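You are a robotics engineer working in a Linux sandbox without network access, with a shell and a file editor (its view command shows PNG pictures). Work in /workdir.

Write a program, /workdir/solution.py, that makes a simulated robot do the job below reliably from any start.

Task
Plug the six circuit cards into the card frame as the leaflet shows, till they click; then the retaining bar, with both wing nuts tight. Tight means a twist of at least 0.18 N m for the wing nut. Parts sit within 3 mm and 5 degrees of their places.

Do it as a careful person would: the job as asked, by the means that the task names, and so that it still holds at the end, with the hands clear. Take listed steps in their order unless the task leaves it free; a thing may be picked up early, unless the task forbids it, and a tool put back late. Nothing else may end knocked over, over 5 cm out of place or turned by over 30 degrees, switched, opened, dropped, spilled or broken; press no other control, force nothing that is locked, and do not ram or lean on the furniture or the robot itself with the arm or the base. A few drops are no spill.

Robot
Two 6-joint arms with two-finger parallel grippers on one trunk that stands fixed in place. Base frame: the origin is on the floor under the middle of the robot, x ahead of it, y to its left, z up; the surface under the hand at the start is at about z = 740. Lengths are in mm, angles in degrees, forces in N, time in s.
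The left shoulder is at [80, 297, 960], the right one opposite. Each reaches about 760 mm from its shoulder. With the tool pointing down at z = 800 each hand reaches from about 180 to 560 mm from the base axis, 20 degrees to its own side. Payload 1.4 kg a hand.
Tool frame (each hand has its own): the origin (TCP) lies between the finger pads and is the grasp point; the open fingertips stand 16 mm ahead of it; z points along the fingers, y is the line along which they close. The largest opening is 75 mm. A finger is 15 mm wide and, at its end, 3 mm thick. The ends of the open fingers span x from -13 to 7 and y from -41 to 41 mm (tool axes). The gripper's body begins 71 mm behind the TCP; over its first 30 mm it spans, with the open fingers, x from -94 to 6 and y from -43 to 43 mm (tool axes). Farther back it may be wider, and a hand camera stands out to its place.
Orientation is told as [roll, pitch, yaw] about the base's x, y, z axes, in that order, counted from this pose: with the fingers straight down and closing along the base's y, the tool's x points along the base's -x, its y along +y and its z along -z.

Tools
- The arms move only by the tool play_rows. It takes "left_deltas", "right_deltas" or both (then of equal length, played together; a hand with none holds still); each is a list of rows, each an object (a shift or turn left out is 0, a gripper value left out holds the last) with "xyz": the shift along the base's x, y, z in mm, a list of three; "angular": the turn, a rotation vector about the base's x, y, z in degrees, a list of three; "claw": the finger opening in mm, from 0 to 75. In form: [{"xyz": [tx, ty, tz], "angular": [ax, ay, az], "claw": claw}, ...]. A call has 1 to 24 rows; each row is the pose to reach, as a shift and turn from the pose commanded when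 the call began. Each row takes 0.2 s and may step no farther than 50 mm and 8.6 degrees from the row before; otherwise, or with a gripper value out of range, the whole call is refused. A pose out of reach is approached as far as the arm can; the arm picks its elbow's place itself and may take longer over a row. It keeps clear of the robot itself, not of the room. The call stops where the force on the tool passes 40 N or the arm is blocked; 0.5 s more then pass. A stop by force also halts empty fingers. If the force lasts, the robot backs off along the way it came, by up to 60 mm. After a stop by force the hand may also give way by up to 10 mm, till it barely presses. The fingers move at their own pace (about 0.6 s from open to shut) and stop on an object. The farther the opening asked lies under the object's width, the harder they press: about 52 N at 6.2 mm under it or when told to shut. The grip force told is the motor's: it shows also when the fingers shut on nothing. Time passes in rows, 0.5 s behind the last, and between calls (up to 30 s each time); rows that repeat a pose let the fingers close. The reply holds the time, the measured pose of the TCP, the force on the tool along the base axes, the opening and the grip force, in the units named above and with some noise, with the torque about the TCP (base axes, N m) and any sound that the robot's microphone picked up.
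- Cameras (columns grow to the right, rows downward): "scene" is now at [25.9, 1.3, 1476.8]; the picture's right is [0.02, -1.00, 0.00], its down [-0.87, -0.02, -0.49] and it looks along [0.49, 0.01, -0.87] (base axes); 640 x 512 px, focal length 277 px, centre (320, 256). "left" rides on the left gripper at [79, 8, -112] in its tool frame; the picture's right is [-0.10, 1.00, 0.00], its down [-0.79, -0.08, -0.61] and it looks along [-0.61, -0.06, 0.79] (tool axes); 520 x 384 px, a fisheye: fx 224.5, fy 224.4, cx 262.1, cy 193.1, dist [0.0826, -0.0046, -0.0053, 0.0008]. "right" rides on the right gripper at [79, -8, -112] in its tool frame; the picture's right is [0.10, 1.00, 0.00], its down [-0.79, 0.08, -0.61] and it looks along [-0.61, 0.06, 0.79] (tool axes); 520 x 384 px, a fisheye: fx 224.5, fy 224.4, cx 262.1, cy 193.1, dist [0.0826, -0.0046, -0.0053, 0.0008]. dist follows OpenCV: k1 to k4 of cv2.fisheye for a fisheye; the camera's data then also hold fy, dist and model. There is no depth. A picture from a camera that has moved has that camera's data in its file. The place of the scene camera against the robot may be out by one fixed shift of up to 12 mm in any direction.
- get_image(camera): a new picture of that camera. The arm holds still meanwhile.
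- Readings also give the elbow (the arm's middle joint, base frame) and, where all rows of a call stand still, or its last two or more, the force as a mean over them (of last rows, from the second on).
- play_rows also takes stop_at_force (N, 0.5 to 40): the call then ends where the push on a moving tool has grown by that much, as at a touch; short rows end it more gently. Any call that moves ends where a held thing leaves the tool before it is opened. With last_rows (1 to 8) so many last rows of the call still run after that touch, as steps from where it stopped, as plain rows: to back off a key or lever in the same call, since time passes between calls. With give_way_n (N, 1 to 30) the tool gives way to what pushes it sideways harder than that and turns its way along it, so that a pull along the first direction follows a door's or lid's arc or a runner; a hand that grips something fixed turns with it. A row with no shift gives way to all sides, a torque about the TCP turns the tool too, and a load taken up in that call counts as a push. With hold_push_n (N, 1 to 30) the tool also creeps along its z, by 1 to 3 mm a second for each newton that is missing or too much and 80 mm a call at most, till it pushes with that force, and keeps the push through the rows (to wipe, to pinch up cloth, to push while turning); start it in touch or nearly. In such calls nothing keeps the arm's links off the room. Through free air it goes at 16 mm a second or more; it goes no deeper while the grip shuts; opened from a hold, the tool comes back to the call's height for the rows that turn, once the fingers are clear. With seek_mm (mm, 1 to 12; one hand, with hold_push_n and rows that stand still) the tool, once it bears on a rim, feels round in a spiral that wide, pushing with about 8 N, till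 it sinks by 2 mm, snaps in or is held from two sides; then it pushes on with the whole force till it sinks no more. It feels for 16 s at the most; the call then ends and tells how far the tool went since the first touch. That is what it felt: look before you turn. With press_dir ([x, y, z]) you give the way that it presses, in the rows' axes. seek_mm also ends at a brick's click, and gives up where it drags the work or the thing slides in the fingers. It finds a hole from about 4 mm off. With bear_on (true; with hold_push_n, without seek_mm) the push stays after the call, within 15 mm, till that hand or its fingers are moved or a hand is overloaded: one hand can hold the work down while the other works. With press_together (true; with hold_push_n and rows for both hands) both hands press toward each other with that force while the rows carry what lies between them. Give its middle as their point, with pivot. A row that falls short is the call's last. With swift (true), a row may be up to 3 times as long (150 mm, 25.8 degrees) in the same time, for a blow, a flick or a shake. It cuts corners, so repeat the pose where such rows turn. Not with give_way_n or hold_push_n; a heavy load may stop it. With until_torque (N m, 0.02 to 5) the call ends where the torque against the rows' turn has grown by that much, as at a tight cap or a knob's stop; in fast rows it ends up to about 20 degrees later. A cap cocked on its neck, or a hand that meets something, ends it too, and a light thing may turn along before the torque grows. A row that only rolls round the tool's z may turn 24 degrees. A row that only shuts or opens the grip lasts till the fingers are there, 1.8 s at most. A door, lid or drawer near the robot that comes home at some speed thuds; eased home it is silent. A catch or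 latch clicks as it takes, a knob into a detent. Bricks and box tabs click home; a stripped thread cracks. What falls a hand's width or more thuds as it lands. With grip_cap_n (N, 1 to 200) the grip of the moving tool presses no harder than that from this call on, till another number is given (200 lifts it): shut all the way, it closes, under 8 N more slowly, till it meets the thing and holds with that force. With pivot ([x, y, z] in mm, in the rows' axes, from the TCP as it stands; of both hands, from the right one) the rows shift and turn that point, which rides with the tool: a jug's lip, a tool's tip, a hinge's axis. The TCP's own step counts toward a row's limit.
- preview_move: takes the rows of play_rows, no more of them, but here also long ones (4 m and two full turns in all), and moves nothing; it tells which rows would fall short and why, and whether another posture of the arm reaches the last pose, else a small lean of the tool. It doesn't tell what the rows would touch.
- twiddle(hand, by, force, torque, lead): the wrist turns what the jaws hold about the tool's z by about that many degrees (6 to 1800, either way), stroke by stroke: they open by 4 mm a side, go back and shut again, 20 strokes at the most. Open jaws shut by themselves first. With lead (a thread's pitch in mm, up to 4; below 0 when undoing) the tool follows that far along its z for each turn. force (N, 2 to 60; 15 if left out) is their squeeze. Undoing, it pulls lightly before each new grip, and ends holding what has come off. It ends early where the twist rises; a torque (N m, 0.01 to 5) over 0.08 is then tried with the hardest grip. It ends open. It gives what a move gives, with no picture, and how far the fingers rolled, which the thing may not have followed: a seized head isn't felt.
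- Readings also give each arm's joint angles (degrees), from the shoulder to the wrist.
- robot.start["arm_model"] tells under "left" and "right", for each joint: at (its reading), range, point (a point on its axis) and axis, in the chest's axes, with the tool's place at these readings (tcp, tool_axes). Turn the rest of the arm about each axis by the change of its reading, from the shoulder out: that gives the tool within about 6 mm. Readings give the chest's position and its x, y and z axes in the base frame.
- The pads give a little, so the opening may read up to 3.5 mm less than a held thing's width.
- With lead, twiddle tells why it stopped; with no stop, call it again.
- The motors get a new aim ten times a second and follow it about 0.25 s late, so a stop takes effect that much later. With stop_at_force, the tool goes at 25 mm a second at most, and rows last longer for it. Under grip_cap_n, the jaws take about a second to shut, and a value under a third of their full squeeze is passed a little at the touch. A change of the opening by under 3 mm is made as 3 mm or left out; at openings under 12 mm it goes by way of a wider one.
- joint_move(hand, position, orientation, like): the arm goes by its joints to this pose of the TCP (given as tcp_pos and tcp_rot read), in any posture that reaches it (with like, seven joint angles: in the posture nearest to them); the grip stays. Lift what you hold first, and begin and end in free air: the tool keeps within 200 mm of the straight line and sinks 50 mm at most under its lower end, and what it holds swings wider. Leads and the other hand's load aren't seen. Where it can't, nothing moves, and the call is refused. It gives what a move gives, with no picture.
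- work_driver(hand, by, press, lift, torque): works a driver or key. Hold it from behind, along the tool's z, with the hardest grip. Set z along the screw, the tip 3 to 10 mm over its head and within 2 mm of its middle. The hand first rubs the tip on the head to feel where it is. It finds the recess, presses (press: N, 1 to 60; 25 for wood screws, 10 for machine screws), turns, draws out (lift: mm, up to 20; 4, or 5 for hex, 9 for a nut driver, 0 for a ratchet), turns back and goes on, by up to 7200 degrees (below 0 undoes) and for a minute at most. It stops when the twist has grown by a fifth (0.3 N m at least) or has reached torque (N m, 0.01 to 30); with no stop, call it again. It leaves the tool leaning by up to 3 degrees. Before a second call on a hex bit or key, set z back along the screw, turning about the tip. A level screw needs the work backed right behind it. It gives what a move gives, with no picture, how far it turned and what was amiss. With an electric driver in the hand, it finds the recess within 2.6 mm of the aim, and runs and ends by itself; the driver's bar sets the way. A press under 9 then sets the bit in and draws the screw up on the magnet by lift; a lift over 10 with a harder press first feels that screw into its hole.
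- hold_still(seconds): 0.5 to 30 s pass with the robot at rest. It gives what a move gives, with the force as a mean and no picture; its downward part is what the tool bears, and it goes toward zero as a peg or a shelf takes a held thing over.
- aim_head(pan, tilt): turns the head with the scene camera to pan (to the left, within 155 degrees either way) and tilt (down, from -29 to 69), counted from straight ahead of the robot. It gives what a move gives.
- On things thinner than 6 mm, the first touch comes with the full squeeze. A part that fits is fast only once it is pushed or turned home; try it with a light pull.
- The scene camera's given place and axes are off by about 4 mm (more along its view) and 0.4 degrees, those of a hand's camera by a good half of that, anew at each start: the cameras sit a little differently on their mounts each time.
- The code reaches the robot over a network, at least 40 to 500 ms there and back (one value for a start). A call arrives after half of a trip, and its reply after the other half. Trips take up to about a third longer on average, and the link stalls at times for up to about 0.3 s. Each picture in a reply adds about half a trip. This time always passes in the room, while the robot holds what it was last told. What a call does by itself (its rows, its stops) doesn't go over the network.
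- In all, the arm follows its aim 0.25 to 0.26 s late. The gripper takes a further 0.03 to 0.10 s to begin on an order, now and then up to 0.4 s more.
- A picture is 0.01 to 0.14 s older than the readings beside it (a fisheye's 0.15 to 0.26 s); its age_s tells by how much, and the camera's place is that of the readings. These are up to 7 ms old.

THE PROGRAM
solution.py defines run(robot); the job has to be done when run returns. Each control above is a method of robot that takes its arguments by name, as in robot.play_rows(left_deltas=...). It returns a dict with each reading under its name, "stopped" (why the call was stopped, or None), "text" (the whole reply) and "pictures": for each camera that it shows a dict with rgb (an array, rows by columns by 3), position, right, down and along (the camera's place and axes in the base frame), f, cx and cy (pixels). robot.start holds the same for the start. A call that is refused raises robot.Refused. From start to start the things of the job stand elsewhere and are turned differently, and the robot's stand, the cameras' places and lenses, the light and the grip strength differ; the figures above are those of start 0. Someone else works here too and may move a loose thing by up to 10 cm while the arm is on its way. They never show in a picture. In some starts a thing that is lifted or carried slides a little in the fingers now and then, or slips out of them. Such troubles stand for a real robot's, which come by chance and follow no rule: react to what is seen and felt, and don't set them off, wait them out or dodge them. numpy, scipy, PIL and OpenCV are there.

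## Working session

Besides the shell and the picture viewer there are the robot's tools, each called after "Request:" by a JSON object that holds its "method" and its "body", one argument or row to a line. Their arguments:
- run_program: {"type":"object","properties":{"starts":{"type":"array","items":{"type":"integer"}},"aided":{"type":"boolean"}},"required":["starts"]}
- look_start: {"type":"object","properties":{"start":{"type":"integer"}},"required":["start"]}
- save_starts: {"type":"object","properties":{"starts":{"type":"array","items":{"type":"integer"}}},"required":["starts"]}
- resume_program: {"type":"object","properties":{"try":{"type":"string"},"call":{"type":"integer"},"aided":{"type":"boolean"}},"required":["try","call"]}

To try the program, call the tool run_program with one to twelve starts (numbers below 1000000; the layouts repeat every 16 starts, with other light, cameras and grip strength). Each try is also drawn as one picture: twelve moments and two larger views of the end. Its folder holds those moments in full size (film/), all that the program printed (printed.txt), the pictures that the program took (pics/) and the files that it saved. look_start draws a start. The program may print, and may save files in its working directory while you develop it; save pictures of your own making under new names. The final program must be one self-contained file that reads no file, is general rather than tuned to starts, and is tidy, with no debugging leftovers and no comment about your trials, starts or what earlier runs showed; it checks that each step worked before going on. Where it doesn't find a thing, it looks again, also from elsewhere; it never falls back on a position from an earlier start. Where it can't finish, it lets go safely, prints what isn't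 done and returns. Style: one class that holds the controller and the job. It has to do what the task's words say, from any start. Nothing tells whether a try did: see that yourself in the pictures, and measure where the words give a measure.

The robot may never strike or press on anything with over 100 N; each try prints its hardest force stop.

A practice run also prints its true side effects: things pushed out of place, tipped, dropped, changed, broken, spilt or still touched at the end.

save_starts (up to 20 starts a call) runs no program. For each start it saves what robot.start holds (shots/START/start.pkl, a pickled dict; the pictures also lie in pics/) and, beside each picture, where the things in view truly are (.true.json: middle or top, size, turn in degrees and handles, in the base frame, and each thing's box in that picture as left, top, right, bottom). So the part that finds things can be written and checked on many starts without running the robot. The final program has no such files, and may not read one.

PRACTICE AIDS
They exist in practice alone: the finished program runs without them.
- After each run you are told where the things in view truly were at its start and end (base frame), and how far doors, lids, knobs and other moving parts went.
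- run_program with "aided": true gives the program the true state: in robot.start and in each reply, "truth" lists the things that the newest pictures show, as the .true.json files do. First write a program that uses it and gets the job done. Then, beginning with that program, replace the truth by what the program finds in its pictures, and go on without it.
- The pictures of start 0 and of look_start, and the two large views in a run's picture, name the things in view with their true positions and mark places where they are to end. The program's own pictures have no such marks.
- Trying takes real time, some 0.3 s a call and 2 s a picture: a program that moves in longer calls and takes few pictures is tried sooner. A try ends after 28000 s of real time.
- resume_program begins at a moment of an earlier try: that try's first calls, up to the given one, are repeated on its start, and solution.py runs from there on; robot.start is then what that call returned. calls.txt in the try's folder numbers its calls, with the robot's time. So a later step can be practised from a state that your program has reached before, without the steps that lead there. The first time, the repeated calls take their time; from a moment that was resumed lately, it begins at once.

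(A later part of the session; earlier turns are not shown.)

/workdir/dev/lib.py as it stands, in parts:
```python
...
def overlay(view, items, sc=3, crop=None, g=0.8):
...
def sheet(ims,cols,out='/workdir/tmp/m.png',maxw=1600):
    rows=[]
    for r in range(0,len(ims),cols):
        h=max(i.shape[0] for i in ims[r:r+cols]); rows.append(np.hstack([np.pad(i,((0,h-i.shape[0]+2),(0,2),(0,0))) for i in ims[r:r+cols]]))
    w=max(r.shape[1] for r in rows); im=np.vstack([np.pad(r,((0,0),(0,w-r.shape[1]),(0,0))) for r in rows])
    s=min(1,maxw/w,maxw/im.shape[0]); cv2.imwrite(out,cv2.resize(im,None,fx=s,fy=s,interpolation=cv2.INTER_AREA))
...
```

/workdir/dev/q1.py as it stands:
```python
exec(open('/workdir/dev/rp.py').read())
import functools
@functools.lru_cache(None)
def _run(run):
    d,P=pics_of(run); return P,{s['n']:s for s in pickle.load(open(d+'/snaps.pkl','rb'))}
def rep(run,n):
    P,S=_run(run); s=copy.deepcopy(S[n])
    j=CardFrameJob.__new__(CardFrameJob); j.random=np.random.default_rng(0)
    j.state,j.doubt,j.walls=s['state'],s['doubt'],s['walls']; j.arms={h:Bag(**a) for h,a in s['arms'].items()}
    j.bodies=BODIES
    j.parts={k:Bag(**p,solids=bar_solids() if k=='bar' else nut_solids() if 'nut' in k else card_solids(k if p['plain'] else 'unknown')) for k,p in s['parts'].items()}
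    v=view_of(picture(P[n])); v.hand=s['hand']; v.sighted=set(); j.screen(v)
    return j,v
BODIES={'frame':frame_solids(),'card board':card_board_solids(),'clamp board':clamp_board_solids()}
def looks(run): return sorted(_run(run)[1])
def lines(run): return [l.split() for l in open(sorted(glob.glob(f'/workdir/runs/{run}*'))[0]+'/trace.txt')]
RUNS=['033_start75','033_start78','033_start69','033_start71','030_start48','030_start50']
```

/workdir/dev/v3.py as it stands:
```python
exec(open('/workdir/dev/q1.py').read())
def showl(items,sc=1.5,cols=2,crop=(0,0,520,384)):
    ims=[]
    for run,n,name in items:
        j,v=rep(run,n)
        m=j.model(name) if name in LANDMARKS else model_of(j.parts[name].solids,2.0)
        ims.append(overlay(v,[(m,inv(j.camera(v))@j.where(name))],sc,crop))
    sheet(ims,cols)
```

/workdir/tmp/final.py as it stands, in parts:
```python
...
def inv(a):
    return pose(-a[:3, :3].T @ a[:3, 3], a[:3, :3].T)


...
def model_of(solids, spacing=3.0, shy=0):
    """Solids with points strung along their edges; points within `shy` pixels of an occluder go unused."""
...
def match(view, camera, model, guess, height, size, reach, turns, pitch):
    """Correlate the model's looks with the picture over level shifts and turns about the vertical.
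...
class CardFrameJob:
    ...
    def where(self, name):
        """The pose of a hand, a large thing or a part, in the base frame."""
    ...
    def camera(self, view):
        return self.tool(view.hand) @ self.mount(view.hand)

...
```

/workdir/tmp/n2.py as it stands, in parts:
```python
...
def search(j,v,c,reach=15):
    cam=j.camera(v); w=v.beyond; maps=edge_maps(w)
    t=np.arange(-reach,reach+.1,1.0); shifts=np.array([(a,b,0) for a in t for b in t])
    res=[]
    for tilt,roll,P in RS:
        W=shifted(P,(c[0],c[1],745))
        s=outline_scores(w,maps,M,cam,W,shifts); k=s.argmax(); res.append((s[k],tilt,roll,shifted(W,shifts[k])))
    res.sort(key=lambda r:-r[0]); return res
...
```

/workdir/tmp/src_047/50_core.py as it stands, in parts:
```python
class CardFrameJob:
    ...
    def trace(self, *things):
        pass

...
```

```bash
cd /workdir && awk '($1>=114 && $1<=137) || ($1>=255 && $1<=310)' runs/047_start126/trace.txt | grep -vE "PIC|route -?0.0|sight clamp|lowered|sight card" | cut -c1-150 | head -120; grep -h "grip \(white\|black\|green\|red\)" runs/037_start{78,110,30}/trace.txt 2>/dev/null | cut -c1-120
```

```text
116 242s sight frame q0.68 n464 [-0.12 0.88 1.25 -0.05 0.34 0.24] 4.67
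116 242s refit white q0.49 n200 [ 0.38 0.06 -0.58 0.09 -0.33 -0. ]
116 242s refit white q0.59 n204 [-1.78 -0.01 1.13 -0.04 3.89 0.48]
117 245s miss [[-1.57 -2. -0.25] [-1.41 -2.03 -1.04]] [-0.09 0.37 -0.94 0.91 0.31 -0.26]
118 248s miss [[-0.02 0.64 0.16] [-0.36 0.69 0.13]] [-0. 0.07 -0.07 -0.1 -0.16 -0.26]
119 248s sight frame q0.65 n218 [-2.84 -0.4 -1.5 -0.05 0.8 -0.05] 5.37
119 248s refit white q0.50 n147 [ 0.31 -0.11 -0.1 -0.1 -0.19 0.06]
119 248s refit white q0.52 n148 [ 2.68 -0.93 -0.32 -1.29 -3.68 1.05]
119 248s miss [[1.62 0.56 1.3 ] [1.17 0.62 0.99]] [-0. 0.07 -0.07 -0.1 -0.16 -0.26]
120 251s miss [[-0.74 0.75 -0.18] [-0.71 0.74 -0.24]] [ 0.04 0.21 -0.37 0.09 0.13 -0.04]
121 251s sight frame q0.65 n204 [-1.42 -0.26 -0.13 -0.33 0.61 0.1 ] 5.85
121 251s refit white q0.54 n146 [ 0.71 0.09 0.38 0.13 -0.41 -0.02]
121 251s refit white q0.60 n143 [ 5.37 -0.78 1.84 -1.5 -8.98 0.67]
121 251s miss [[ 4.02 -0.79 1.49] [ 3.09 -0.62 -0.44]] [ 0.04 0.21 -0.37 0.09 0.13 -0.04]
123 254s sight frame q0.69 n346 [-1.53 1.53 -0.78 0.13 0.37 -0.01] 1.37
123 254s refit white q0.45 n167 [-0.25 0.08 0.61 0.13 0.45 -0.08]
123 254s refit white q0.51 n165 [-4.29 0.29 -0.33 1.02 6.2 1.09]
123 254s miss [[-1.17 -0.32 3.98] [-2.67 -0.09 4.71]] [ 0.06 0.49 -0.2 0.01 -0.1 -0.03]
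124 257s miss [[-1.83 1.55 -2.71] [-1.91 1.56 -2.42]] [-0.03 -0.01 -0.34 -0.14 0.01 -0.15]
125 260s miss [[0.64 0.07 0.23] [0.75 0.05 0.31]] [ 0.05 -0.13 0.28 -0.1 0.05 0.16]
126 260s sight frame q0.64 n281 [-1.38 0.17 -0.52 0.11 0.46 0.24] 2.70
126 260s refit white q0.53 n155 [-0.12 0.15 -0.3 0.18 0.03 0.05]
126 260s refit white q0.53 n155 [ 0.44 -0.17 -0.52 -0.2 -0.63 0.62]
126 260s miss [[ 1.1 0.14 -0.03] [ 1.26 0.11 0.22]] [ 0.05 -0.13 0.28 -0.1 0.05 0.16]
130 270s SETBACK RuntimeError('the white card does not go home')
132 272s sight frame q0.70 n571 [0.44 1.8 1.02 0.13 0.29 0.14] 8.08
132 272s refit white q0.53 n202 [-0.77 0.16 -0.06 0.24 0.55 0.02]
132 272s refit white q0.58 n200 [-1.66 0.6 -0.42 0.96 2.88 -0.39]
133 275s miss [[-1.21 0.98 -3.91] [-1.28 0.99 -3.39]] [-0.09 -0.32 -0.04 -0.1 -0.17 -0.05]
134 278s miss [[ 0.48 -0.47 -1.42] [ 0.24 -0.44 -1.35]] [-0.04 -0.35 0.35 -0.08 -0.17 -0.17]
135 278s sight frame q0.60 n259 [-2.59 -1.74 -0.71 -0.33 0.74 -0.39] 7.59
135 278s refit white q0.51 n153 [ 0.3 -0.02 -0.09 0.03 -0.14 0.08]
135 278s refit white q0.52 n153 [ 1.8 -0.53 -0.2 -0.68 -2.43 0.96]
135 278s miss [[ 2.13 0.4 -1.34] [ 1.61 0.47 -1.25]] [-0.04 -0.35 0.35 -0.08 -0.17 -0.17]
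136 281s miss [[ 0.2 0.38 -0.12] [ 0.21 0.38 -0.04]] [ 0.03 -0.01 0.01 -0. -0.02 0.06]
137 281s sight frame q0.63 n277 [-0.82 0.1 -0.49 0.04 0.46 0.11] 1.94
137 281s refit white q0.51 n153 [ 0.23 0.06 0.13 0.11 -0.02 0.05]
137 281s refit white q0.51 n150 [ 1.62 -0.59 -0.05 -0.78 -2.19 0.93]
137 281s miss [[ 0.5 0.42 -0.03] [ 0.46 0.43 0.17]] [ 0.03 -0.01 0.01 -0. -0.02 0.06]
255 522s sight frame q0.68 n305 [-0.61 1.19 1.25 -0.17 -0.12 0.26] 1.25
255 522s refit black q0.77 n207 [-0.33 -0.38 -0.67 -0.11 0.18 -0.06]
255 522s in hand [ 0.01 -0.24 0.68 0.1 0.18 0.07]
258 531s sight frame q0.00 n0 [0. 0. 0. 0. 0. 0.] 0.00
258 531s refit black q0.58 n207 [ 0.01 0.02 -0.02 -0.01 0.01 0.11]
258 531s refit black q0.63 n207 [-0.41 -0.04 -0.61 -0. 0.61 0.33]
260 537s SETBACK RuntimeError('something is in the way of the left hand')
262 538s sight frame q0.00 n0 [0. 0. 0. 0. 0. 0.] 0.00
262 538s refit black q0.60 n207 [-0.15 -0.14 0.01 -0.11 0.14 0.1 ]
262 538s refit black q0.68 n209 [-2.93 0.02 -3.47 0.1 3.85 0.09]
263 541s miss [[ -2.12 -10.04 -1.42] [ -2.09 -9.57 -1.29]] [-0.4 -0.25 -0.35 0.83 1.67 0.15]
264 544s miss [[-2.63 -9.2 0.29] [-2.6 -8.73 0.42]] [-0.36 0.05 -0.31 0.48 1.58 0.19]
265 547s miss [[-1.7 -5.94 0.56] [-1.66 -5.38 0.66]] [-0.21 -0.01 -0.03 0.14 0.99 0.46]
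267 550s sight frame q0.00 n0 [0. 0. 0. 0. 0. 0.] 0.00
267 550s refit black q0.65 n199 [ 0.03 -0.25 0.1 -0.14 -0.05 0.04]
267 550s refit black q0.72 n196 [ 2.19 -0.33 3.39 -0.51 -3.29 -0.53]
267 550s miss [[-1.79 -7.13 2.66] [-1.78 -7.02 2.4 ]] [-0.25 -0.07 -0.19 0.19 0.61 0.24]
268 553s miss [[-2.18 -0.63 0.32] [-2.17 -0.55 0.5 ]] [-0.07 0.17 -0.16 -0.21 0.15 0.04]
269 556s miss [[-3.04 0.02 -0.7 ] [-3.03 0.04 -0.35]] [-0.13 0.06 -0.18 -0.29 -0.03 -0.11]
270 558s miss [[-2.59 0.74 -1.16] [-2.58 0.83 -0.9 ]] [-0.13 0.04 -0.23 -0.15 -0.24 -0.02]
272 561s sight frame q0.00 n0 [0. 0. 0. 0. 0. 0.] 0.00
272 561s refit black q0.72 n207 [ 0.14 0.06 0.12 0.04 -0.12 -0.12]
272 561s refit black q0.72 n207 [ 0.09 0.1 0.71 0.05 -0.3 -0.18]
272 561s regain card board q0.69 n985
272 561s miss [[-2.47 -8.37 -0.22] [-2.57 -9.82 0.14]] [ 0.11 -0.21 0.26 -0.48 -0.02 0.22]
273 564s miss [[-1.34 -0.36 -0.56] [-1.32 -0.23 -0.24]] [ 0.15 -0.23 0.18 -0.29 0.32 0.3 ]
274 567s miss [[-1.69 0.26 -0.25] [-1.71 0.06 -0.03]] [-0.11 0.08 -0.1 -0.22 -0.1 -0.35]
275 570s miss [[-2.03 0.91 -0.89] [-2.04 0.79 -0.76]] [-0.08 0.19 -0.42 0.08 -0.2 -0.22]
277 573s sight frame q0.00 n0 [0. 0. 0. 0. 0. 0.] 0.00
277 573s refit black q0.71 n207 [-0.25 -0.04 0.17 0.02 0.1 -0.11]
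277 573s refit black q0.72 n207 [-0.35 -0.07 1.07 0.04 -0.12 -0.02]
277 573s regain card board q0.68 n984
277 573s miss [[-2.55 -8.01 -0.82] [-2.69 -9.33 -0.48]] [-0.06 -0.19 0.16 -0.33 -0.18 -0. ]
287 592s SETBACK RuntimeError('the black card does not go into a holder')
287 592s PUT BACK
290 599s sight frame q0.69 n244 [-1.21 -2.52 3.72 -0.26 -0.41 -0.52] 4.36
290 599s refit black q0.64 n207 [ 0.24 0.16 -0.14 0.05 -0.16 0.2 ]
290 599s refit black q0.65 n197 [ 0.34 -0.01 -0.71 -0.06 -0.03 0.44]
290 599s regain card board q0.78 n951
292 606s SETBACK RuntimeError('something is in the way of the left hand')
295 612s sight frame q0.00 n0 [0. 0. 0. 0. 0. 0.] 0.00
295 612s refit black q0.58 n207 [-0.22 0.09 -0.02 0.07 0.17 0.1 ]
295 612s refit black q0.60 n206 [-4.64 -0.78 -3.19 -0.32 5.13 0.93]
295 612s regain card board q0.65 n1052
297 619s SETBACK RuntimeError('something is in the way of the left hand')
297 619s PUT BACK
300 626s sight frame q0.74 n72 [-1.61 -2.12 2.25 0.13 -0.44 -0.52] 3.62
300 626s refit black q0.63 n207 [ 0.07 -0.07 -0.04 -0.01 -0.03 0.08]
300 626s refit black q0.67 n198 [ 0.13 -0.02 -0.24 0.14 -0.02 0.19]
300 626s regain card board q0.78 n948
302 633s SETBACK RuntimeError('something is in the way of the left hand')
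302 633s PUT BACK
304 635s sight frame q0.77 n83 [-2.77 -1.37 0.46 -0.01 -0.03 -0.39] 1.28
304 635s refit black q0.66 n207 [-0.3 -0.04 -0.01 -0.04 0.21 0.16]
304 635s refit black q0.71 n208 [-0.62 -0.05 -0.46 0.08 0.67 0.42]
304 635s regain card board q0.77 n964
309 649s SAVE before white 309 wall 788 cpu 31
310 652s TEXT heard: thud, thud, thud
66 149s grip red 5.50 ('right', 0, 35) None
94 218s grip white 10.62 ('left', 0, 45) None
139 321s grip white 11.94 ('left', 180, -10) (array([ 50., -90.]), np.float64(180.0))
162 372s grip white 4.40 ('right', 0, 15) None
185 426s grip green 12.50 ('left', 180, 0) (array([ 50., -90.]), np.float64(180.0))
210 480s grip green 3.50 ('right', 0, 15) None
235 541s grip black 14.50 ('left', 0, -5) (array([-50., -90.]), np.float64(180.0))
259 593s grip black 5.00 ('right', 0, 30) None
```

```bash
cd /workdir && awk '($1>=244 && $1<=310)' runs/047_start126/trace.txt | grep -E "sight card|route|regain" | cut -c1-130 | head -60; cat > dev/v4.py <<'E'
exec(open('/workdir/dev/v3.py').read())
showl([('047_start126',121,'white'),('047_start126',126,'frame'),('047_start126',258,'card board'),('047_start126',277,'card board')],1.5,2)
E
python3 dev/v4.py
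```

```text
245 500s route 0.00 1 31
247 508s route -0.43 0 24
250 515s sight card board q0.64 n1182 [-0.69 -0.92 0.18 -0.25 0.44 -0.24] 3.92
252 518s sight card board q0.67 n1067 [ 0.34 0.15 -0.11 -0.1 -0.09 -0.13] 0.89
255 522s sight card board q0.66 n878 [-1.19 -0.02 0.46 -0.21 -0.01 -0.08] 1.28
255 522s route 0.00 1 30
258 531s sight card board q0.66 n1123 [-0.57 0.68 -1.25 0.17 0.67 -0.14] 4.10
260 537s route 0.00 0 1
262 538s sight card board q0.67 n1081 [-1.05 0.54 0.2 0.06 0.6 0.1 ] 2.81
267 550s sight card board q0.67 n994 [-4.29 -0.93 0.09 -0.05 0.27 -0.88] 68.75
272 561s sight card board q0.36 n1041 [-4.96 -0.46 2.57 -1.35 1.48 1.39] 85.07
272 561s regain card board q0.69 n985
272 561s sight card board q0.69 n986 [ 0. 0. -0.34 -0.03 0.3 0.01] 0.61
277 573s sight card board q0.36 n1040 [-4.21 -0.24 2.65 -1.21 1.55 1.65] 99.80
277 573s regain card board q0.68 n984
277 573s sight card board q0.69 n984 [0. 0. 0.06 0.04 0.22 0. ] 0.33
287 592s route 0.00 0 25
290 599s sight card board q0.37 n997 [ 8.32 0.43 2. 1.09 0.6 -1.16] 19.55
290 599s regain card board q0.78 n951
290 599s sight card board q0.78 n951 [-0.01 -0.01 -0.43 -0.18 -0.33 0. ] 1.14
292 606s route 0.00 0 24
295 612s sight card board q0.37 n1080 [ 5.82 4.06 -0.55 0.1 -0.85 -0.24] 24.21
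295 612s regain card board q0.65 n1052
295 612s sight card board q0.65 n1050 [ 0.01 0. -0.99 -0.03 0.87 0.01] 3.71
297 619s route 0.00 0 24
300 626s sight card board q0.28 n924 [ 6.52 -0.45 1.94 0.57 -2.7 -1.38] 39.57
300 626s regain card board q0.78 n948
300 626s sight card board q0.78 n948 [-0.01 -0.01 0.43 0.04 -0.56 0. ] 1.85
302 633s route 0.00 0 2
304 635s sight card board q0.30 n892 [ 9.07 -0.77 0.01 0.41 -2.9 -0.09] 61.15
304 635s regain card board q0.77 n964
304 635s sight card board q0.77 n964 [-0.01 -0. -0.56 -0.12 -0.45 -0. ] 1.66
309 649s route 0.00 0 9
```

View /workdir/tmp/m.png

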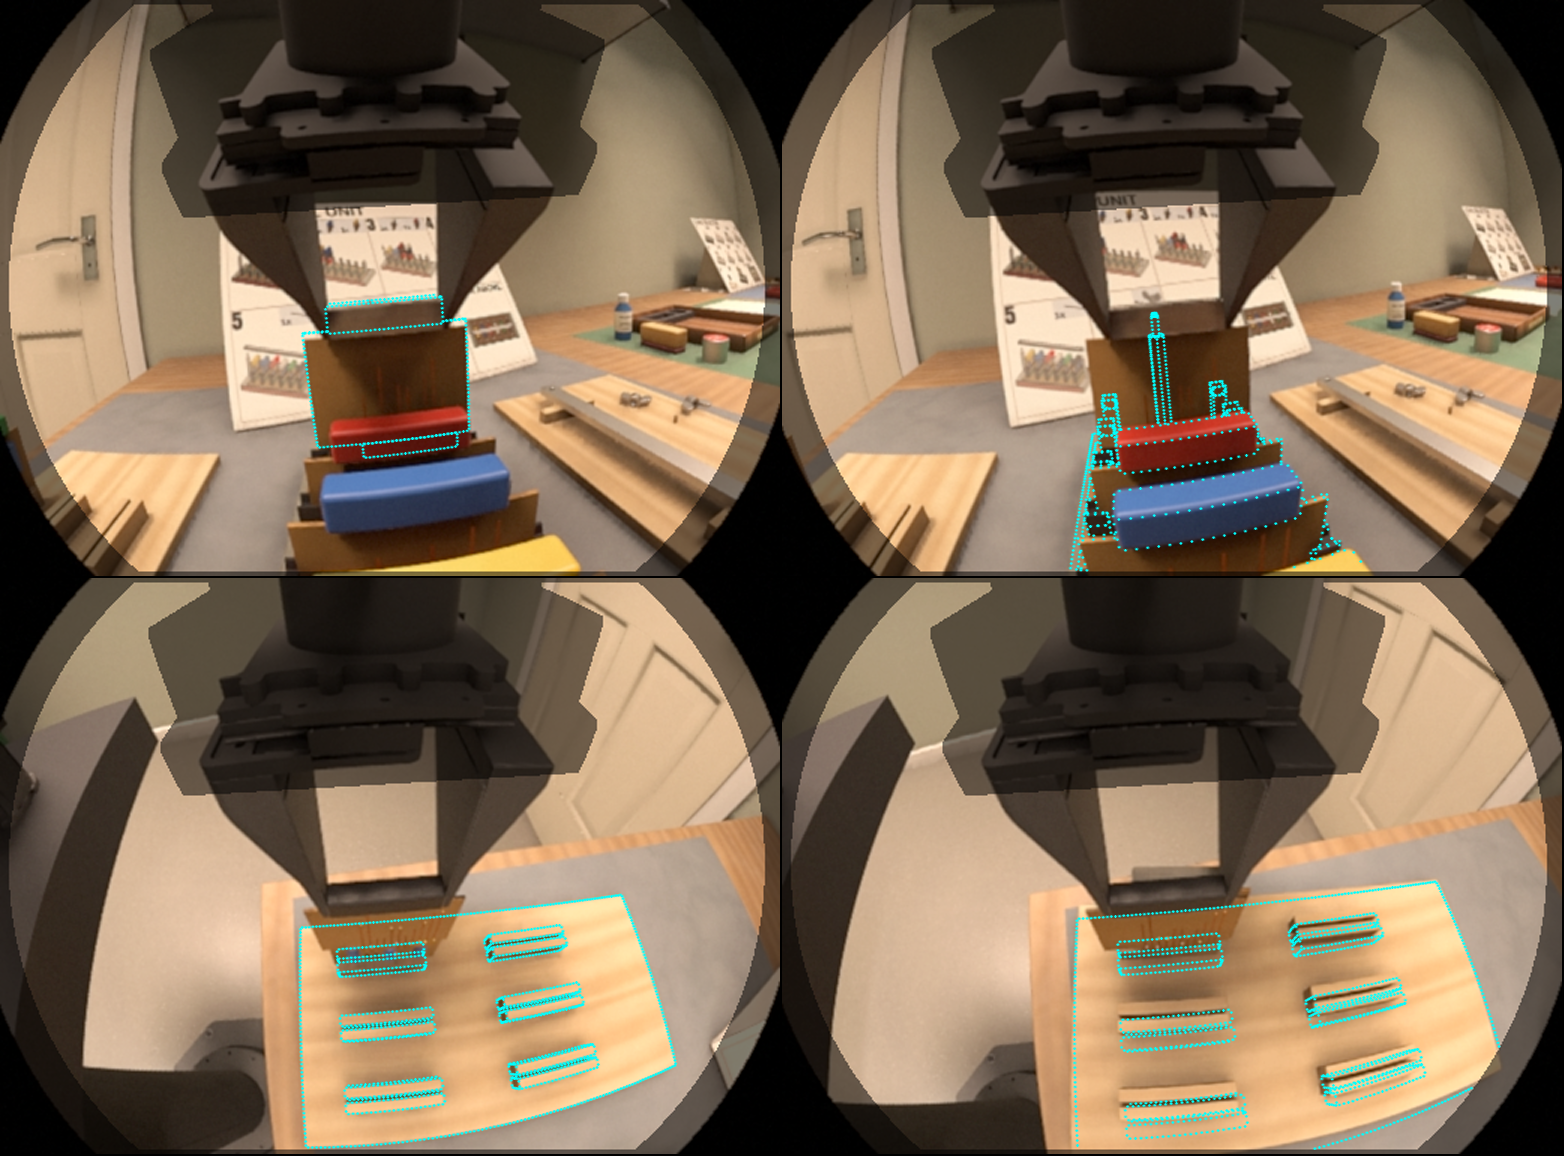

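```bash
cd /workdir && cat > dev/g11.py <<'E'
import glob,re,numpy as np,collections
R=re.compile(r'^(\d+) \d+s refit (yellow|blue|red|white|green|black) q([\d.]+) n(\d+) \[(.*?)\]')
tot=collections.Counter(); acc=[]
for d in sorted(glob.glob('/workdir/runs/044*')+glob.glob('/workdir/runs/047*')):
    L=open(d+'/trace.txt').read().split('\n'); last=None
    for i,l in enumerate(L):
        m=R.match(l)
        if m:
            cur=(int(m[1]),m[2],float(m[3]),int(m[4]),np.array(m[5].split(),float))
            if last and last[:2]==cur[:2]:
                tot[cur[1]]+=1
                if cur[2]>last[2]+0.055 and cur[2]>0.47:
                    nxt=next((x for x in L[i:] if re.search('SETBACK|pushed|shelved| end ',x)),'')
                    acc.append((d[-8:],cur[0],cur[1],last[2],cur[2],cur[3],cur[4].round(1).tolist(),' '.join(nxt.split()[2:6])[:30]))
            last=cur
print(tot,len(acc))
for a in acc:
    if not (a[0]=='start126' and a[1]>255): print(*a)
E
python3 dev/g11.py | cut -c1-130; awk '($1>=110 && $1<=114) || ($1>=142 && $1<=152)' runs/047_start126/trace.txt | grep -E "refit" | cut -c1-110
```

```text
Counter({'red': 85, 'green': 82, 'white': 65, 'yellow': 64, 'blue': 61, 'black': 59}) 37
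start112 118 green 0.64 0.72 205 [2.1, -0.0, 0.6, -0.0, -2.2, -0.4] pushed True [0.6, 1.5,
start114 58 blue 0.59 0.65 128 [-1.3, -0.2, -0.6, 0.0, 1.3, 0.0] end [-1.2 -0.34 -1.27
start115 66 blue 0.55 0.67 121 [2.2, 0.4, 0.8, 0.4, -2.2, 0.0] end [ 2.45 0.48
start115 112 red 0.53 0.59 77 [-2.8, -0.3, 0.4, -0.1, 2.1, 0.1] end [-2.57 -0.23 0.63
start115 125 white 0.63 0.7 207 [2.8, -0.2, 1.0, -0.3, -3.0, 0.3] pushed True [-0.6, 0.8,
start115 137 white 0.43 0.5 85 [-8.9, -0.8, 0.1, -0.4, 7.6, 0.1] end [-8.62 -0.94 0.54
start119 207 green 0.6 0.66 201 [0.3, -0.1, -0.1, -0.1, -0.3, -0.1] pushed True [-1.2, 1.5,
start119 236 black 0.5 0.56 115 [4.6, -0.2, -1.1, -0.0, -4.1, -0.2] end [-0.29 -0.26 -0.93
start121 91 white 0.62 0.71 197 [0.6, -0.4, -0.0, -0.4, -0.6, -0.0] pushed True [0.6, 1.0,
start123 67 yellow 0.43 0.59 200 [4.1, -0.5, 0.3, -0.4, -4.2, 0.2] pushed True [0.8, -1.6,
start123 172 white 0.54 0.61 205 [0.7, -0.3, -1.5, -0.4, 0.7, -0.1] pushed True [-1.5, 1.6,
start123 242 black 0.65 0.73 39 [0.5, 0.1, 0.0, 0.0, -0.1, 0.0] end [ 1.05 0.58
start124 84 red 0.51 0.59 122 [0.6, 0.4, 0.1, 0.3, -0.5, -0.4] end [ 1.55 0.33
start124 110 white 0.6 0.68 120 [-3.5, 0.4, -1.6, 0.3, 3.9, 0.0] end [-2.65 -0.06 -1.86
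start124 123 green 0.67 0.74 204 [0.8, 0.2, -0.0, 0.2, -0.9, -0.3] pushed True [-1.9, -1.1,
start125 111 green 0.51 0.69 206 [3.0, -0.3, 0.9, -0.1, -3.4, -0.3] pushed True [0.3, 1.1,
start125 113 green 0.59 0.65 207 [-0.9, 0.0, -0.4, -0.0, 1.0, -0.2] pushed True [0.3, 1.1,
start126 99 red 0.58 0.65 74 [-5.6, 0.8, 0.7, 0.5, 4.3, -0.2] end [-4.99 0.7 1.13
start126 116 white 0.49 0.59 204 [-1.8, -0.0, 1.1, -0.0, 3.9, 0.5] SETBACK RuntimeError('the whit
start126 121 white 0.54 0.6 143 [5.4, -0.8, 1.8, -1.5, -9.0, 0.7] SETBACK RuntimeError('the whit
start126 123 white 0.45 0.51 165 [-4.3, 0.3, -0.3, 1.0, 6.2, 1.1] SETBACK RuntimeError('the whit
start126 144 white 0.56 0.68 192 [-0.0, 0.2, -1.4, 0.4, -1.2, -0.9] shelved [ 0.25 0.64
start126 149 white 0.61 0.67 200 [0.2, 0.1, 0.0, 0.2, -0.1, -0.3] shelved [ 0.25 0.64
start126 166 white 0.58 0.69 196 [-0.6, 0.0, -1.4, 0.1, -0.5, -0.4] shelved [ 0.25 2.13
start126 174 white 0.59 0.68 201 [-1.2, 0.1, 0.1, 0.0, 0.6, -0.2] shelved [-0.14 0.1 -0.78
start127 154 black 0.67 0.77 87 [-0.0, 0.6, 0.2, 0.4, -0.0, -0.5] end [ 0.55 0.75
start130 59 blue 0.57 0.64 128 [-2.3, -0.7, -1.6, -0.4, 2.3, 0.0] end [-2.37 -0.8 -2.09
start131 108 red 0.54 0.64 79 [-3.0, -0.8, 0.3, -0.4, 2.4, 0.2] end [-2.34 -0.59 0.85
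start135 120 blue 0.7 0.76 76 [-2.7, 0.7, 0.3, 0.3, 1.5, -0.2] end [-2.4 0.55 1.47
start135 163 white 0.66 0.72 201 [1.0, -0.7, 0.8, -0.6, -0.1, 0.4] pushed True [1.0, 0.2,
start137 153 black 0.46 0.52 127 [4.9, -0.2, -0.5, -0.1, -4.4, -0.0] end [ 4.49 0.41
start171 69 yellow 0.5 0.56 202 [3.1, -0.3, -0.6, -0.3, -2.9, -0.0] pushed True [-0.4, 1.1,
start171 78 yellow 0.41 0.48 134 [-3.3, 0.6, 3.2, 0.5, 3.2, -0.3] end [-2.4 0.45 2.75
start171 192 green 0.57 0.71 68 [-4.7, -0.8, 0.7, -0.4, 2.5, 0.2] end [-4.07 -1.36 1.21
start171 215 black 0.59 0.77 56 [-10.4, -0.1, 1.8, 0.2, 8.6, 0.1] end [-8.63 -0.43 1.81
110 230s refit white q0.72 n166 [ 0.45 -0.11 0.21 -0. -0.77 0.08]
113 234s refit white q0.71 n204 [-0.87 -0.53 0.22 -0.18 0.86 0.09]
113 234s refit white q0.71 n204 [-0.87 -0.53 0.19 -0.19 0.97 0.12]
144 298s refit white q0.56 n184 [-0.33 0.12 -1.3 0.2 -0.33 -0.2 ]
144 298s refit white q0.68 n192 [-0.04 0.25 -1.36 0.39 -1.22 -0.92]
149 310s refit white q0.61 n201 [ 0.24 0.04 0.05 0.07 -0.14 -0.02]
149 310s refit white q0.67 n200 [ 0.18 0.14 0.03 0.2 -0.1 -0.26]
152 315s refit white q0.70 n170 [ 0.52 -0.04 0.01 -0.07 -0.45 0.17]
152 315s refit white q0.70 n170 [ 0.55 -0.05 0.03 -0.05 -0.57 0.29]
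```

```bash
cd /workdir && cat > dev/v4.py <<'E'
exec(open('/workdir/dev/v3.py').read())
def both(run,n,name,mark,sc=3.2,crop=(140,20,380,230)):
    j,v=rep(run,n); c=inv(j.camera(v))
    return overlay(v,[(model_of(j.parts[name].solids,2.5),c@j.where(name)),(model_of(j.bodies[mark],4),c@j.where(mark))],sc,crop)
sheet([both('047_start126',n,'white','card board') for n in (110,152)],2)
E
python3 dev/v4.py;  awk '($1>=142 && $1<=152)' runs/047_start126/trace.txt | grep -E "sight card|miss" | cut -c1-130
```

```text
144 298s sight card board q0.77 n652 [ 1.08 0.37 -0.08 0.15 -0.08 -0.23] 1.04
145 301s miss [[3.45 0.46 0.41] [3.47 0.68 0.69]] [ 0.05 -0.09 0.38 0.26 -0.2 -0.29]
146 304s miss [[-3.6 1.9 -1.86] [-3.61 1.8 -2.39]] [ 0.02 -0.2 -0.13 -0.47 -0.29 0.22]
147 307s miss [[-0.97 0.12 -1.93] [-0.97 0.08 -2. ]] [-0.07 -0.14 -0.26 0.33 -0.1 -0.02]
149 310s sight card board q0.74 n629 [ 0.18 0.46 0.4 0.1 -0.31 -0.07] 2.25
149 310s miss [[0.15 0.26 0.3 ] [0.15 0.25 0.42]] [ 0.02 0.11 -0.01 0.11 -0.11 -0.22]
152 315s sight card board q0.75 n584 [ 1.88 -0.35 -0.69 0.03 -0.24 -0.2 ] 3.25
```

View /workdir/tmp/m.png

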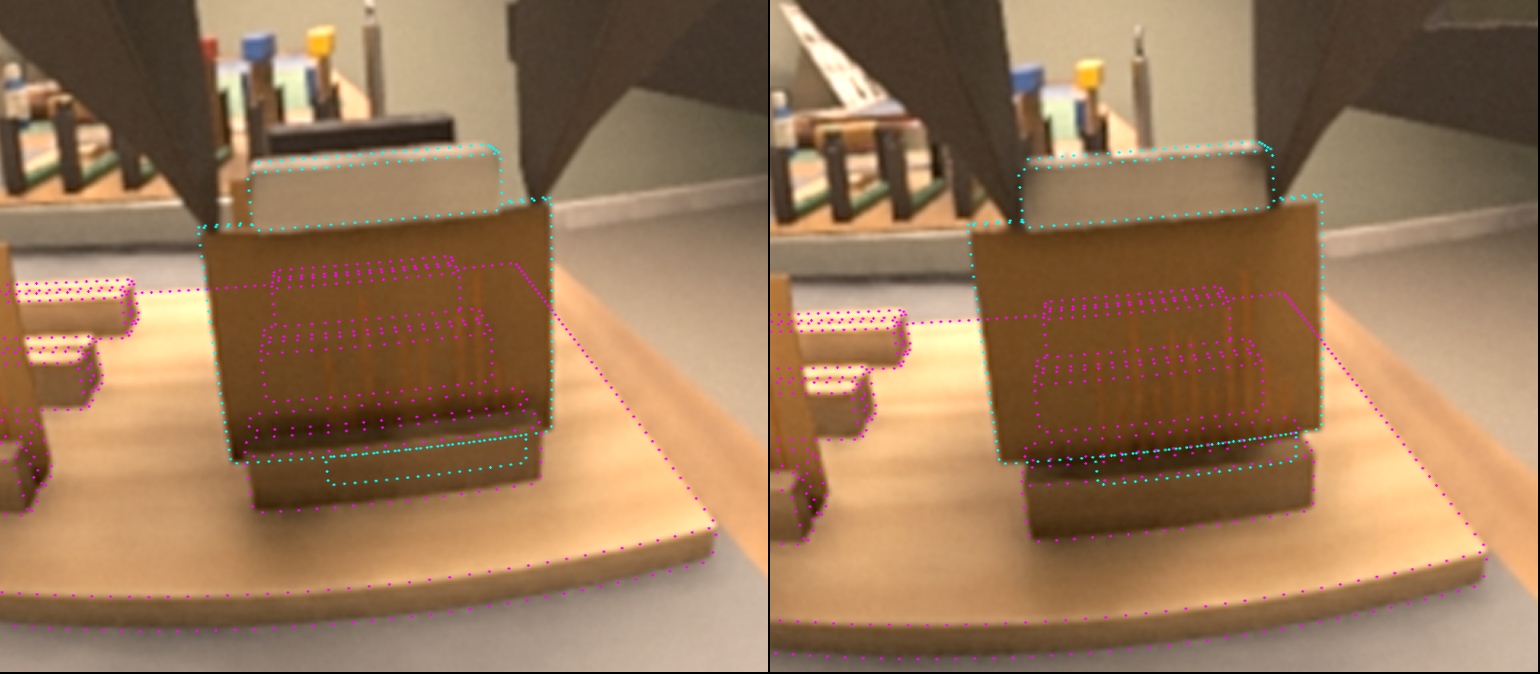

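```bash
cd /workdir && cat > dev/g12.py <<'E'
import glob,re,collections,numpy as np
T=collections.defaultdict(lambda:[0,0]); S=collections.defaultdict(lambda:[0,0]); bad=[]; first=[]
for d in sorted(glob.glob('/workdir/runs/044*')+glob.glob('/workdir/runs/047*')):
    g=None; low=[]
    for l in open(d+'/trace.txt'):
        m=re.search(r"grip (\w+) ([\d.]+) \('(\w+)', (\d+), (-?\d+)\) (.*)",l)
        if m: g=(m[1],float(m[2]),m[3],int(m[4]),int(m[5]),m[6]!='None'); low=[]; continue
        if not g: continue
        m=re.search(r'lowered \[(.*?)\]',l)
        if m: low.append(np.array(m[1].split(),float)[:3].round(1).tolist())
        ok='pushed' in l or 'shelved' in l and abs(float(re.search(r'\[(.*?)\]',l)[1].split()[2]))<4
        if ok or 'SETBACK' in l:
            (S if g[5] else T)[g[4]][0 if ok else 1]+=1
            if not ok: bad.append((d[-8:],g,low[:3]))
            elif not g[5]: first.append(low[0]+low[1])
            g=None
print('slot',sorted(T.items())); print('holder',sorted(S.items()))
for b in bad: print(*b)
print(np.percentile(first,[2,10,50,90,98],axis=0).round(1))
E
python3 dev/g12.py
```

```text
slot [(-10, [6, 0]), (-5, [2, 0]), (0, [29, 0]), (5, [18, 0]), (10, [14, 1]), (15, [16, 1]), (20, [16, 0]), (25, [11, 1]), (30, [9, 1]), (35, [8, 0]), (40, [3, 0]), (45, [6, 2])]
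holder [(-10, [2, 0]), (-5, [3, 2]), (0, [6, 0]), (5, [1, 0])]
start115 ('yellow', 1.5, 'left', 0, 15, False) [[-2.2, 0.0, 4.0], [-2.7, -0.4, 13.0], [-3.0, -0.4, 12.1]]
start115 ('black', 13.33, 'right', 0, 45, False) [[-0.5, 0.9, 1.2], [0.9, 0.6, 9.5], [-0.3, 0.1, 8.1]]
start122 ('black', 2.5, 'left', 0, 25, False) [[-1.4, -1.5, 1.4], [-1.0, -2.0, 10.0], [-0.7, -3.1, 8.8]]
start123 ('red', 15.57, 'left', 0, -5, True) [[-0.5, -0.8, 0.2], [-0.1, -0.2, 8.2]]
start126 ('yellow', 3.0, 'left', 0, 30, False) [[0.5, -0.7, 0.9], [-0.1, -0.9, 9.1], [-1.5, -1.5, 7.5]]
start126 ('white', 10.62, 'left', 0, 45, False) [[3.6, -1.0, 5.6], [3.0, -1.0, 13.6], [1.8, -1.2, 11.6]]
start126 ('black', 14.5, 'left', 0, -5, True) []
start137 ('red', 1.0, 'left', 180, 10, False) [[0.4, 1.5, 0.5], [0.4, 1.4, 9.4], [0.9, 1.1, 8.6]]
[[-1.3 -0.8 -0.5 -1.1 -0.8  1.2]
 [-0.7 -0.4  0.9 -0.8 -0.6  2.1]
 [ 0.1 -0.1  3.2 -0.  -0.2  4.2]
 [ 0.9  0.2  4.3  0.7  0.2  5.4]
 [ 1.6  0.4  5.4  1.2  0.5  6.3]]
```

```bash
cd /workdir; ls; wc -l src/*.py; cat src/65_hold.py
```

```text
dev
pics
runs
shots
solution.py
src
start0
tmp
    17 src/00_head.py
    20 src/04_const.py
    31 src/05_const.py
    63 src/10_geom.py
   138 src/15_kin.py
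   319 src/20_vision.py
    77 src/25_search.py
    82 src/27_fallen.py
   192 src/30_models.py
    69 src/35_room.py
   231 src/50_core.py
   190 src/55_move.py
   139 src/60_survey.py
   139 src/65_hold.py
   138 src/67_loose.py
   106 src/70_cards.py
    44 src/72_bar.py
   129 src/74_nuts.py
   175 src/76_screw.py
   124 src/80_job.py
     4 src/90_run.py
  2427 total
    # -------------------------------------------------------------- taking hold

    def locate(self, view, name, share=1.0):
        """Follow a resting part in a picture, where at least this share of its least quality shows."""
        part = self.parts[name]
        found = self.refit(view, name, part.at_rest)
        if found.quality < share * part.least_quality:
            raise LookupError(f'the {name} is not where it was')
        if found.quality > part.good_quality - 0.25:
            part.pose = found.pose

    def track(self, view, name, sure=True):
        """Follow a held part, which may slide or swing in the fingers."""
        part = self.parts[name]
        pads = inv(part.pose) @ pose((0, 0, 10))
        swings = [turned(np.eye(4), swing * pads[:3, 1], pads[:3, 3]) for swing in (-6, -3, 3, 6)]
        tight = [0.5, 0.3, 0.3, 0.3, 0.4, 0.3] if sure else [1.5, 1, 1, 0.7, 1.5, 0.7]
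        found = self.refit(view, name, spread_about(pads, tight), (3, 3), [] if sure else swings[1:3])
        if found.quality < part.good_quality:
            moved = self.refit(view, name, spread_about(pads, [3, 1, 3, 1, 5, 1]), (5, 3), swings)
            found = moved if moved.quality > found.quality + 0.06 else found
        if found.quality > part.good_quality - 0.25:
            part.pose = found.pose

    def take(self, hand, name, grip, rise):
        """Grip a resting part, with the tool at `grip` in its frame, and lift it."""
        part, arm = self.parts[name], self.arms[hand]

        def wanted():
            return self.where(name) @ grip

        self.grip(hand, part.opening)
        self.travel(hand, raised(wanted(), 25))
        self.locate(self.look(hand), name)
        self.home_in(hand, wanted, lambda: self.locate(self.look(hand), name, 0.65), [(0, 0, 10)], part.leeway)
        if part.settle:
            self.glide(hand, raised(arm.goal, wanted()[2, 3] - self.tool(hand)[2, 3] - part.settle))
            self.grip(hand, 0, 6)
            self.trace('width0', arm.opening)
        self.trace('at', step_of(inv(wanted()) @ self.tool(hand)))
        if arm.opening > part.widths[0]:
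            self.grip(hand, 0, part.squeeze)
        self.trace('width', arm.opening)
        if not part.widths[0] < arm.opening < part.widths[1]:
            self.grip(hand, part.opening)
            self.glide(hand, raised(arm.goal, 25))
            raise LookupError(f'the {name} is not between the fingers')
        part.origin = Bag(support=part.on, pose=part.pose, grip=grip)
        self.attach(name, hand)
        part.pose = squared(part.pose, part.axis)
        before = part.pose  # DEV
        self.glide(hand, raised(arm.goal, rise), 6)
        self.unsettle(part.origin.support, 1.5, 0.5)
        self.track(self.look(hand), name, sure=False)
        self.trace('in hand', step_of(self.parts[name].pose @ inv(before)))

    def steer(self, name, place, points, within, height, mark='frame'):
        """Bring a held part to `place()`, judged by some of its points; says whether it got there."""
        part = self.parts[name]
        hand = part.on

        def wanted():
            return place() @ inv(part.pose)

        def above():
            return raised(wanted(), height + (20 if room_left(hand, raised(wanted(), height + 20)) > 5 else 5))

        def look():
            view = self.look(hand)
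            self.track(view, name)
            if mark and mark not in view.sighted and not self.regain(view, mark):
                self.inspect(hand, mark, height=980)
                self.travel(hand, above())

        self.travel(hand, above())
        look()
        return self.home_in(hand, wanted, look, carry(part.pose, points), within, height)

    def lower(self, name, place, step=3.0, push=(0, 0)):
        """Move a held part straight to a place, with a rising push; returns how far above it the part stays."""
        hand = self.parts[name].on
        path = straight(hand, self.arms[hand].goal, place @ inv(self.parts[name].pose), step)
        self.follow(hand, path, np.outer(np.linspace(*push, len(path)), (0, 0, -1)))
        self.trace('lowered', step_of(inv(place) @ self.where(name)), self.reply.get(hand + '_contact_force'))
        return self.where(name)[2, 3] - place[2, 3]

    def feel_in(self, name, place, points):
        """Lower a held part into a place; if it lands on the rim, wipe it to and fro till it drops in."""
        way, lead = unit(np.cross(self.tool(self.parts[name].on)[:3, 1], (0, 0, 1))), 0

        def miss():
            return carry(self.where(name), points) - carry(place, points)

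        def sunk():
            return miss()[:, 2].max() < 5.5

        self.lower(name, place, 2)
        for side in (1, -1):
            while not sunk() and side * lead < 15 and side * miss().mean(0) @ way < 3:
                lead += 3 * side
                self.lower(name, shifted(place, lead * way), 1.5)
        if lead and sunk():
            self.lower(name, place)
        return sunk()

    def thread(self, name, place, holes):
        """Bring a held part's holes down over the studs' tips."""
        hand = self.parts[name].on
        for attempt in range(4):
            aside = self.random.normal(0, 0.3 * attempt, 3) * (1, 1, 0)
            self.steer(name, lambda: shifted(place(STUD_TOP + 2.5), aside), holes, (1.0, 2), 10)
            if self.feel_in(name, shifted(place(STUD_TOP - 8.8), aside), holes):
                self.track(self.look(hand), name)
                miss = carry(inv(place(STUD_TOP)) @ self.where(name), holes) - holes
                self.trace('holes', miss)
                if miss[:, 2].max() < -3.3 and norm(miss[:, :2], axis=1).max() < 4.5:
                    return
            self.glide(hand, raised(self.tool(hand), 20))
        raise RuntimeError(f'the {name} does not go over the stud')

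    def let_go(self, name, support, where=None):
        part, hand = self.parts[name], self.parts[name].on
        self.attach(name, support, where)
        self.grip(hand, part.opening)
        self.glide(hand, raised(self.arms[hand].goal, 25), 8)

    def set_down(self, name, support, target, grip):
        """Put a part, held by `grip`, down so that it rests at `target` in its support's frame."""
        part = self.parts[name]
        tool = target @ inv(squared(inv(grip), part.axis))
        corners = np.vstack([solid.corners for solid in part.solids])

        def place(height):
            sunk = carry(target, corners)[:, 2].min() - carry(tool @ part.pose, corners)[:, 2].min()
            return self.where(support) @ raised(tool @ part.pose, sunk + height)

        self.steer(name, lambda: place(4), [(0, 0, 0)], (5, 1.5), 12, None)
        self.lower(name, place(-0.5), 2)
        self.let_go(name, support)
```

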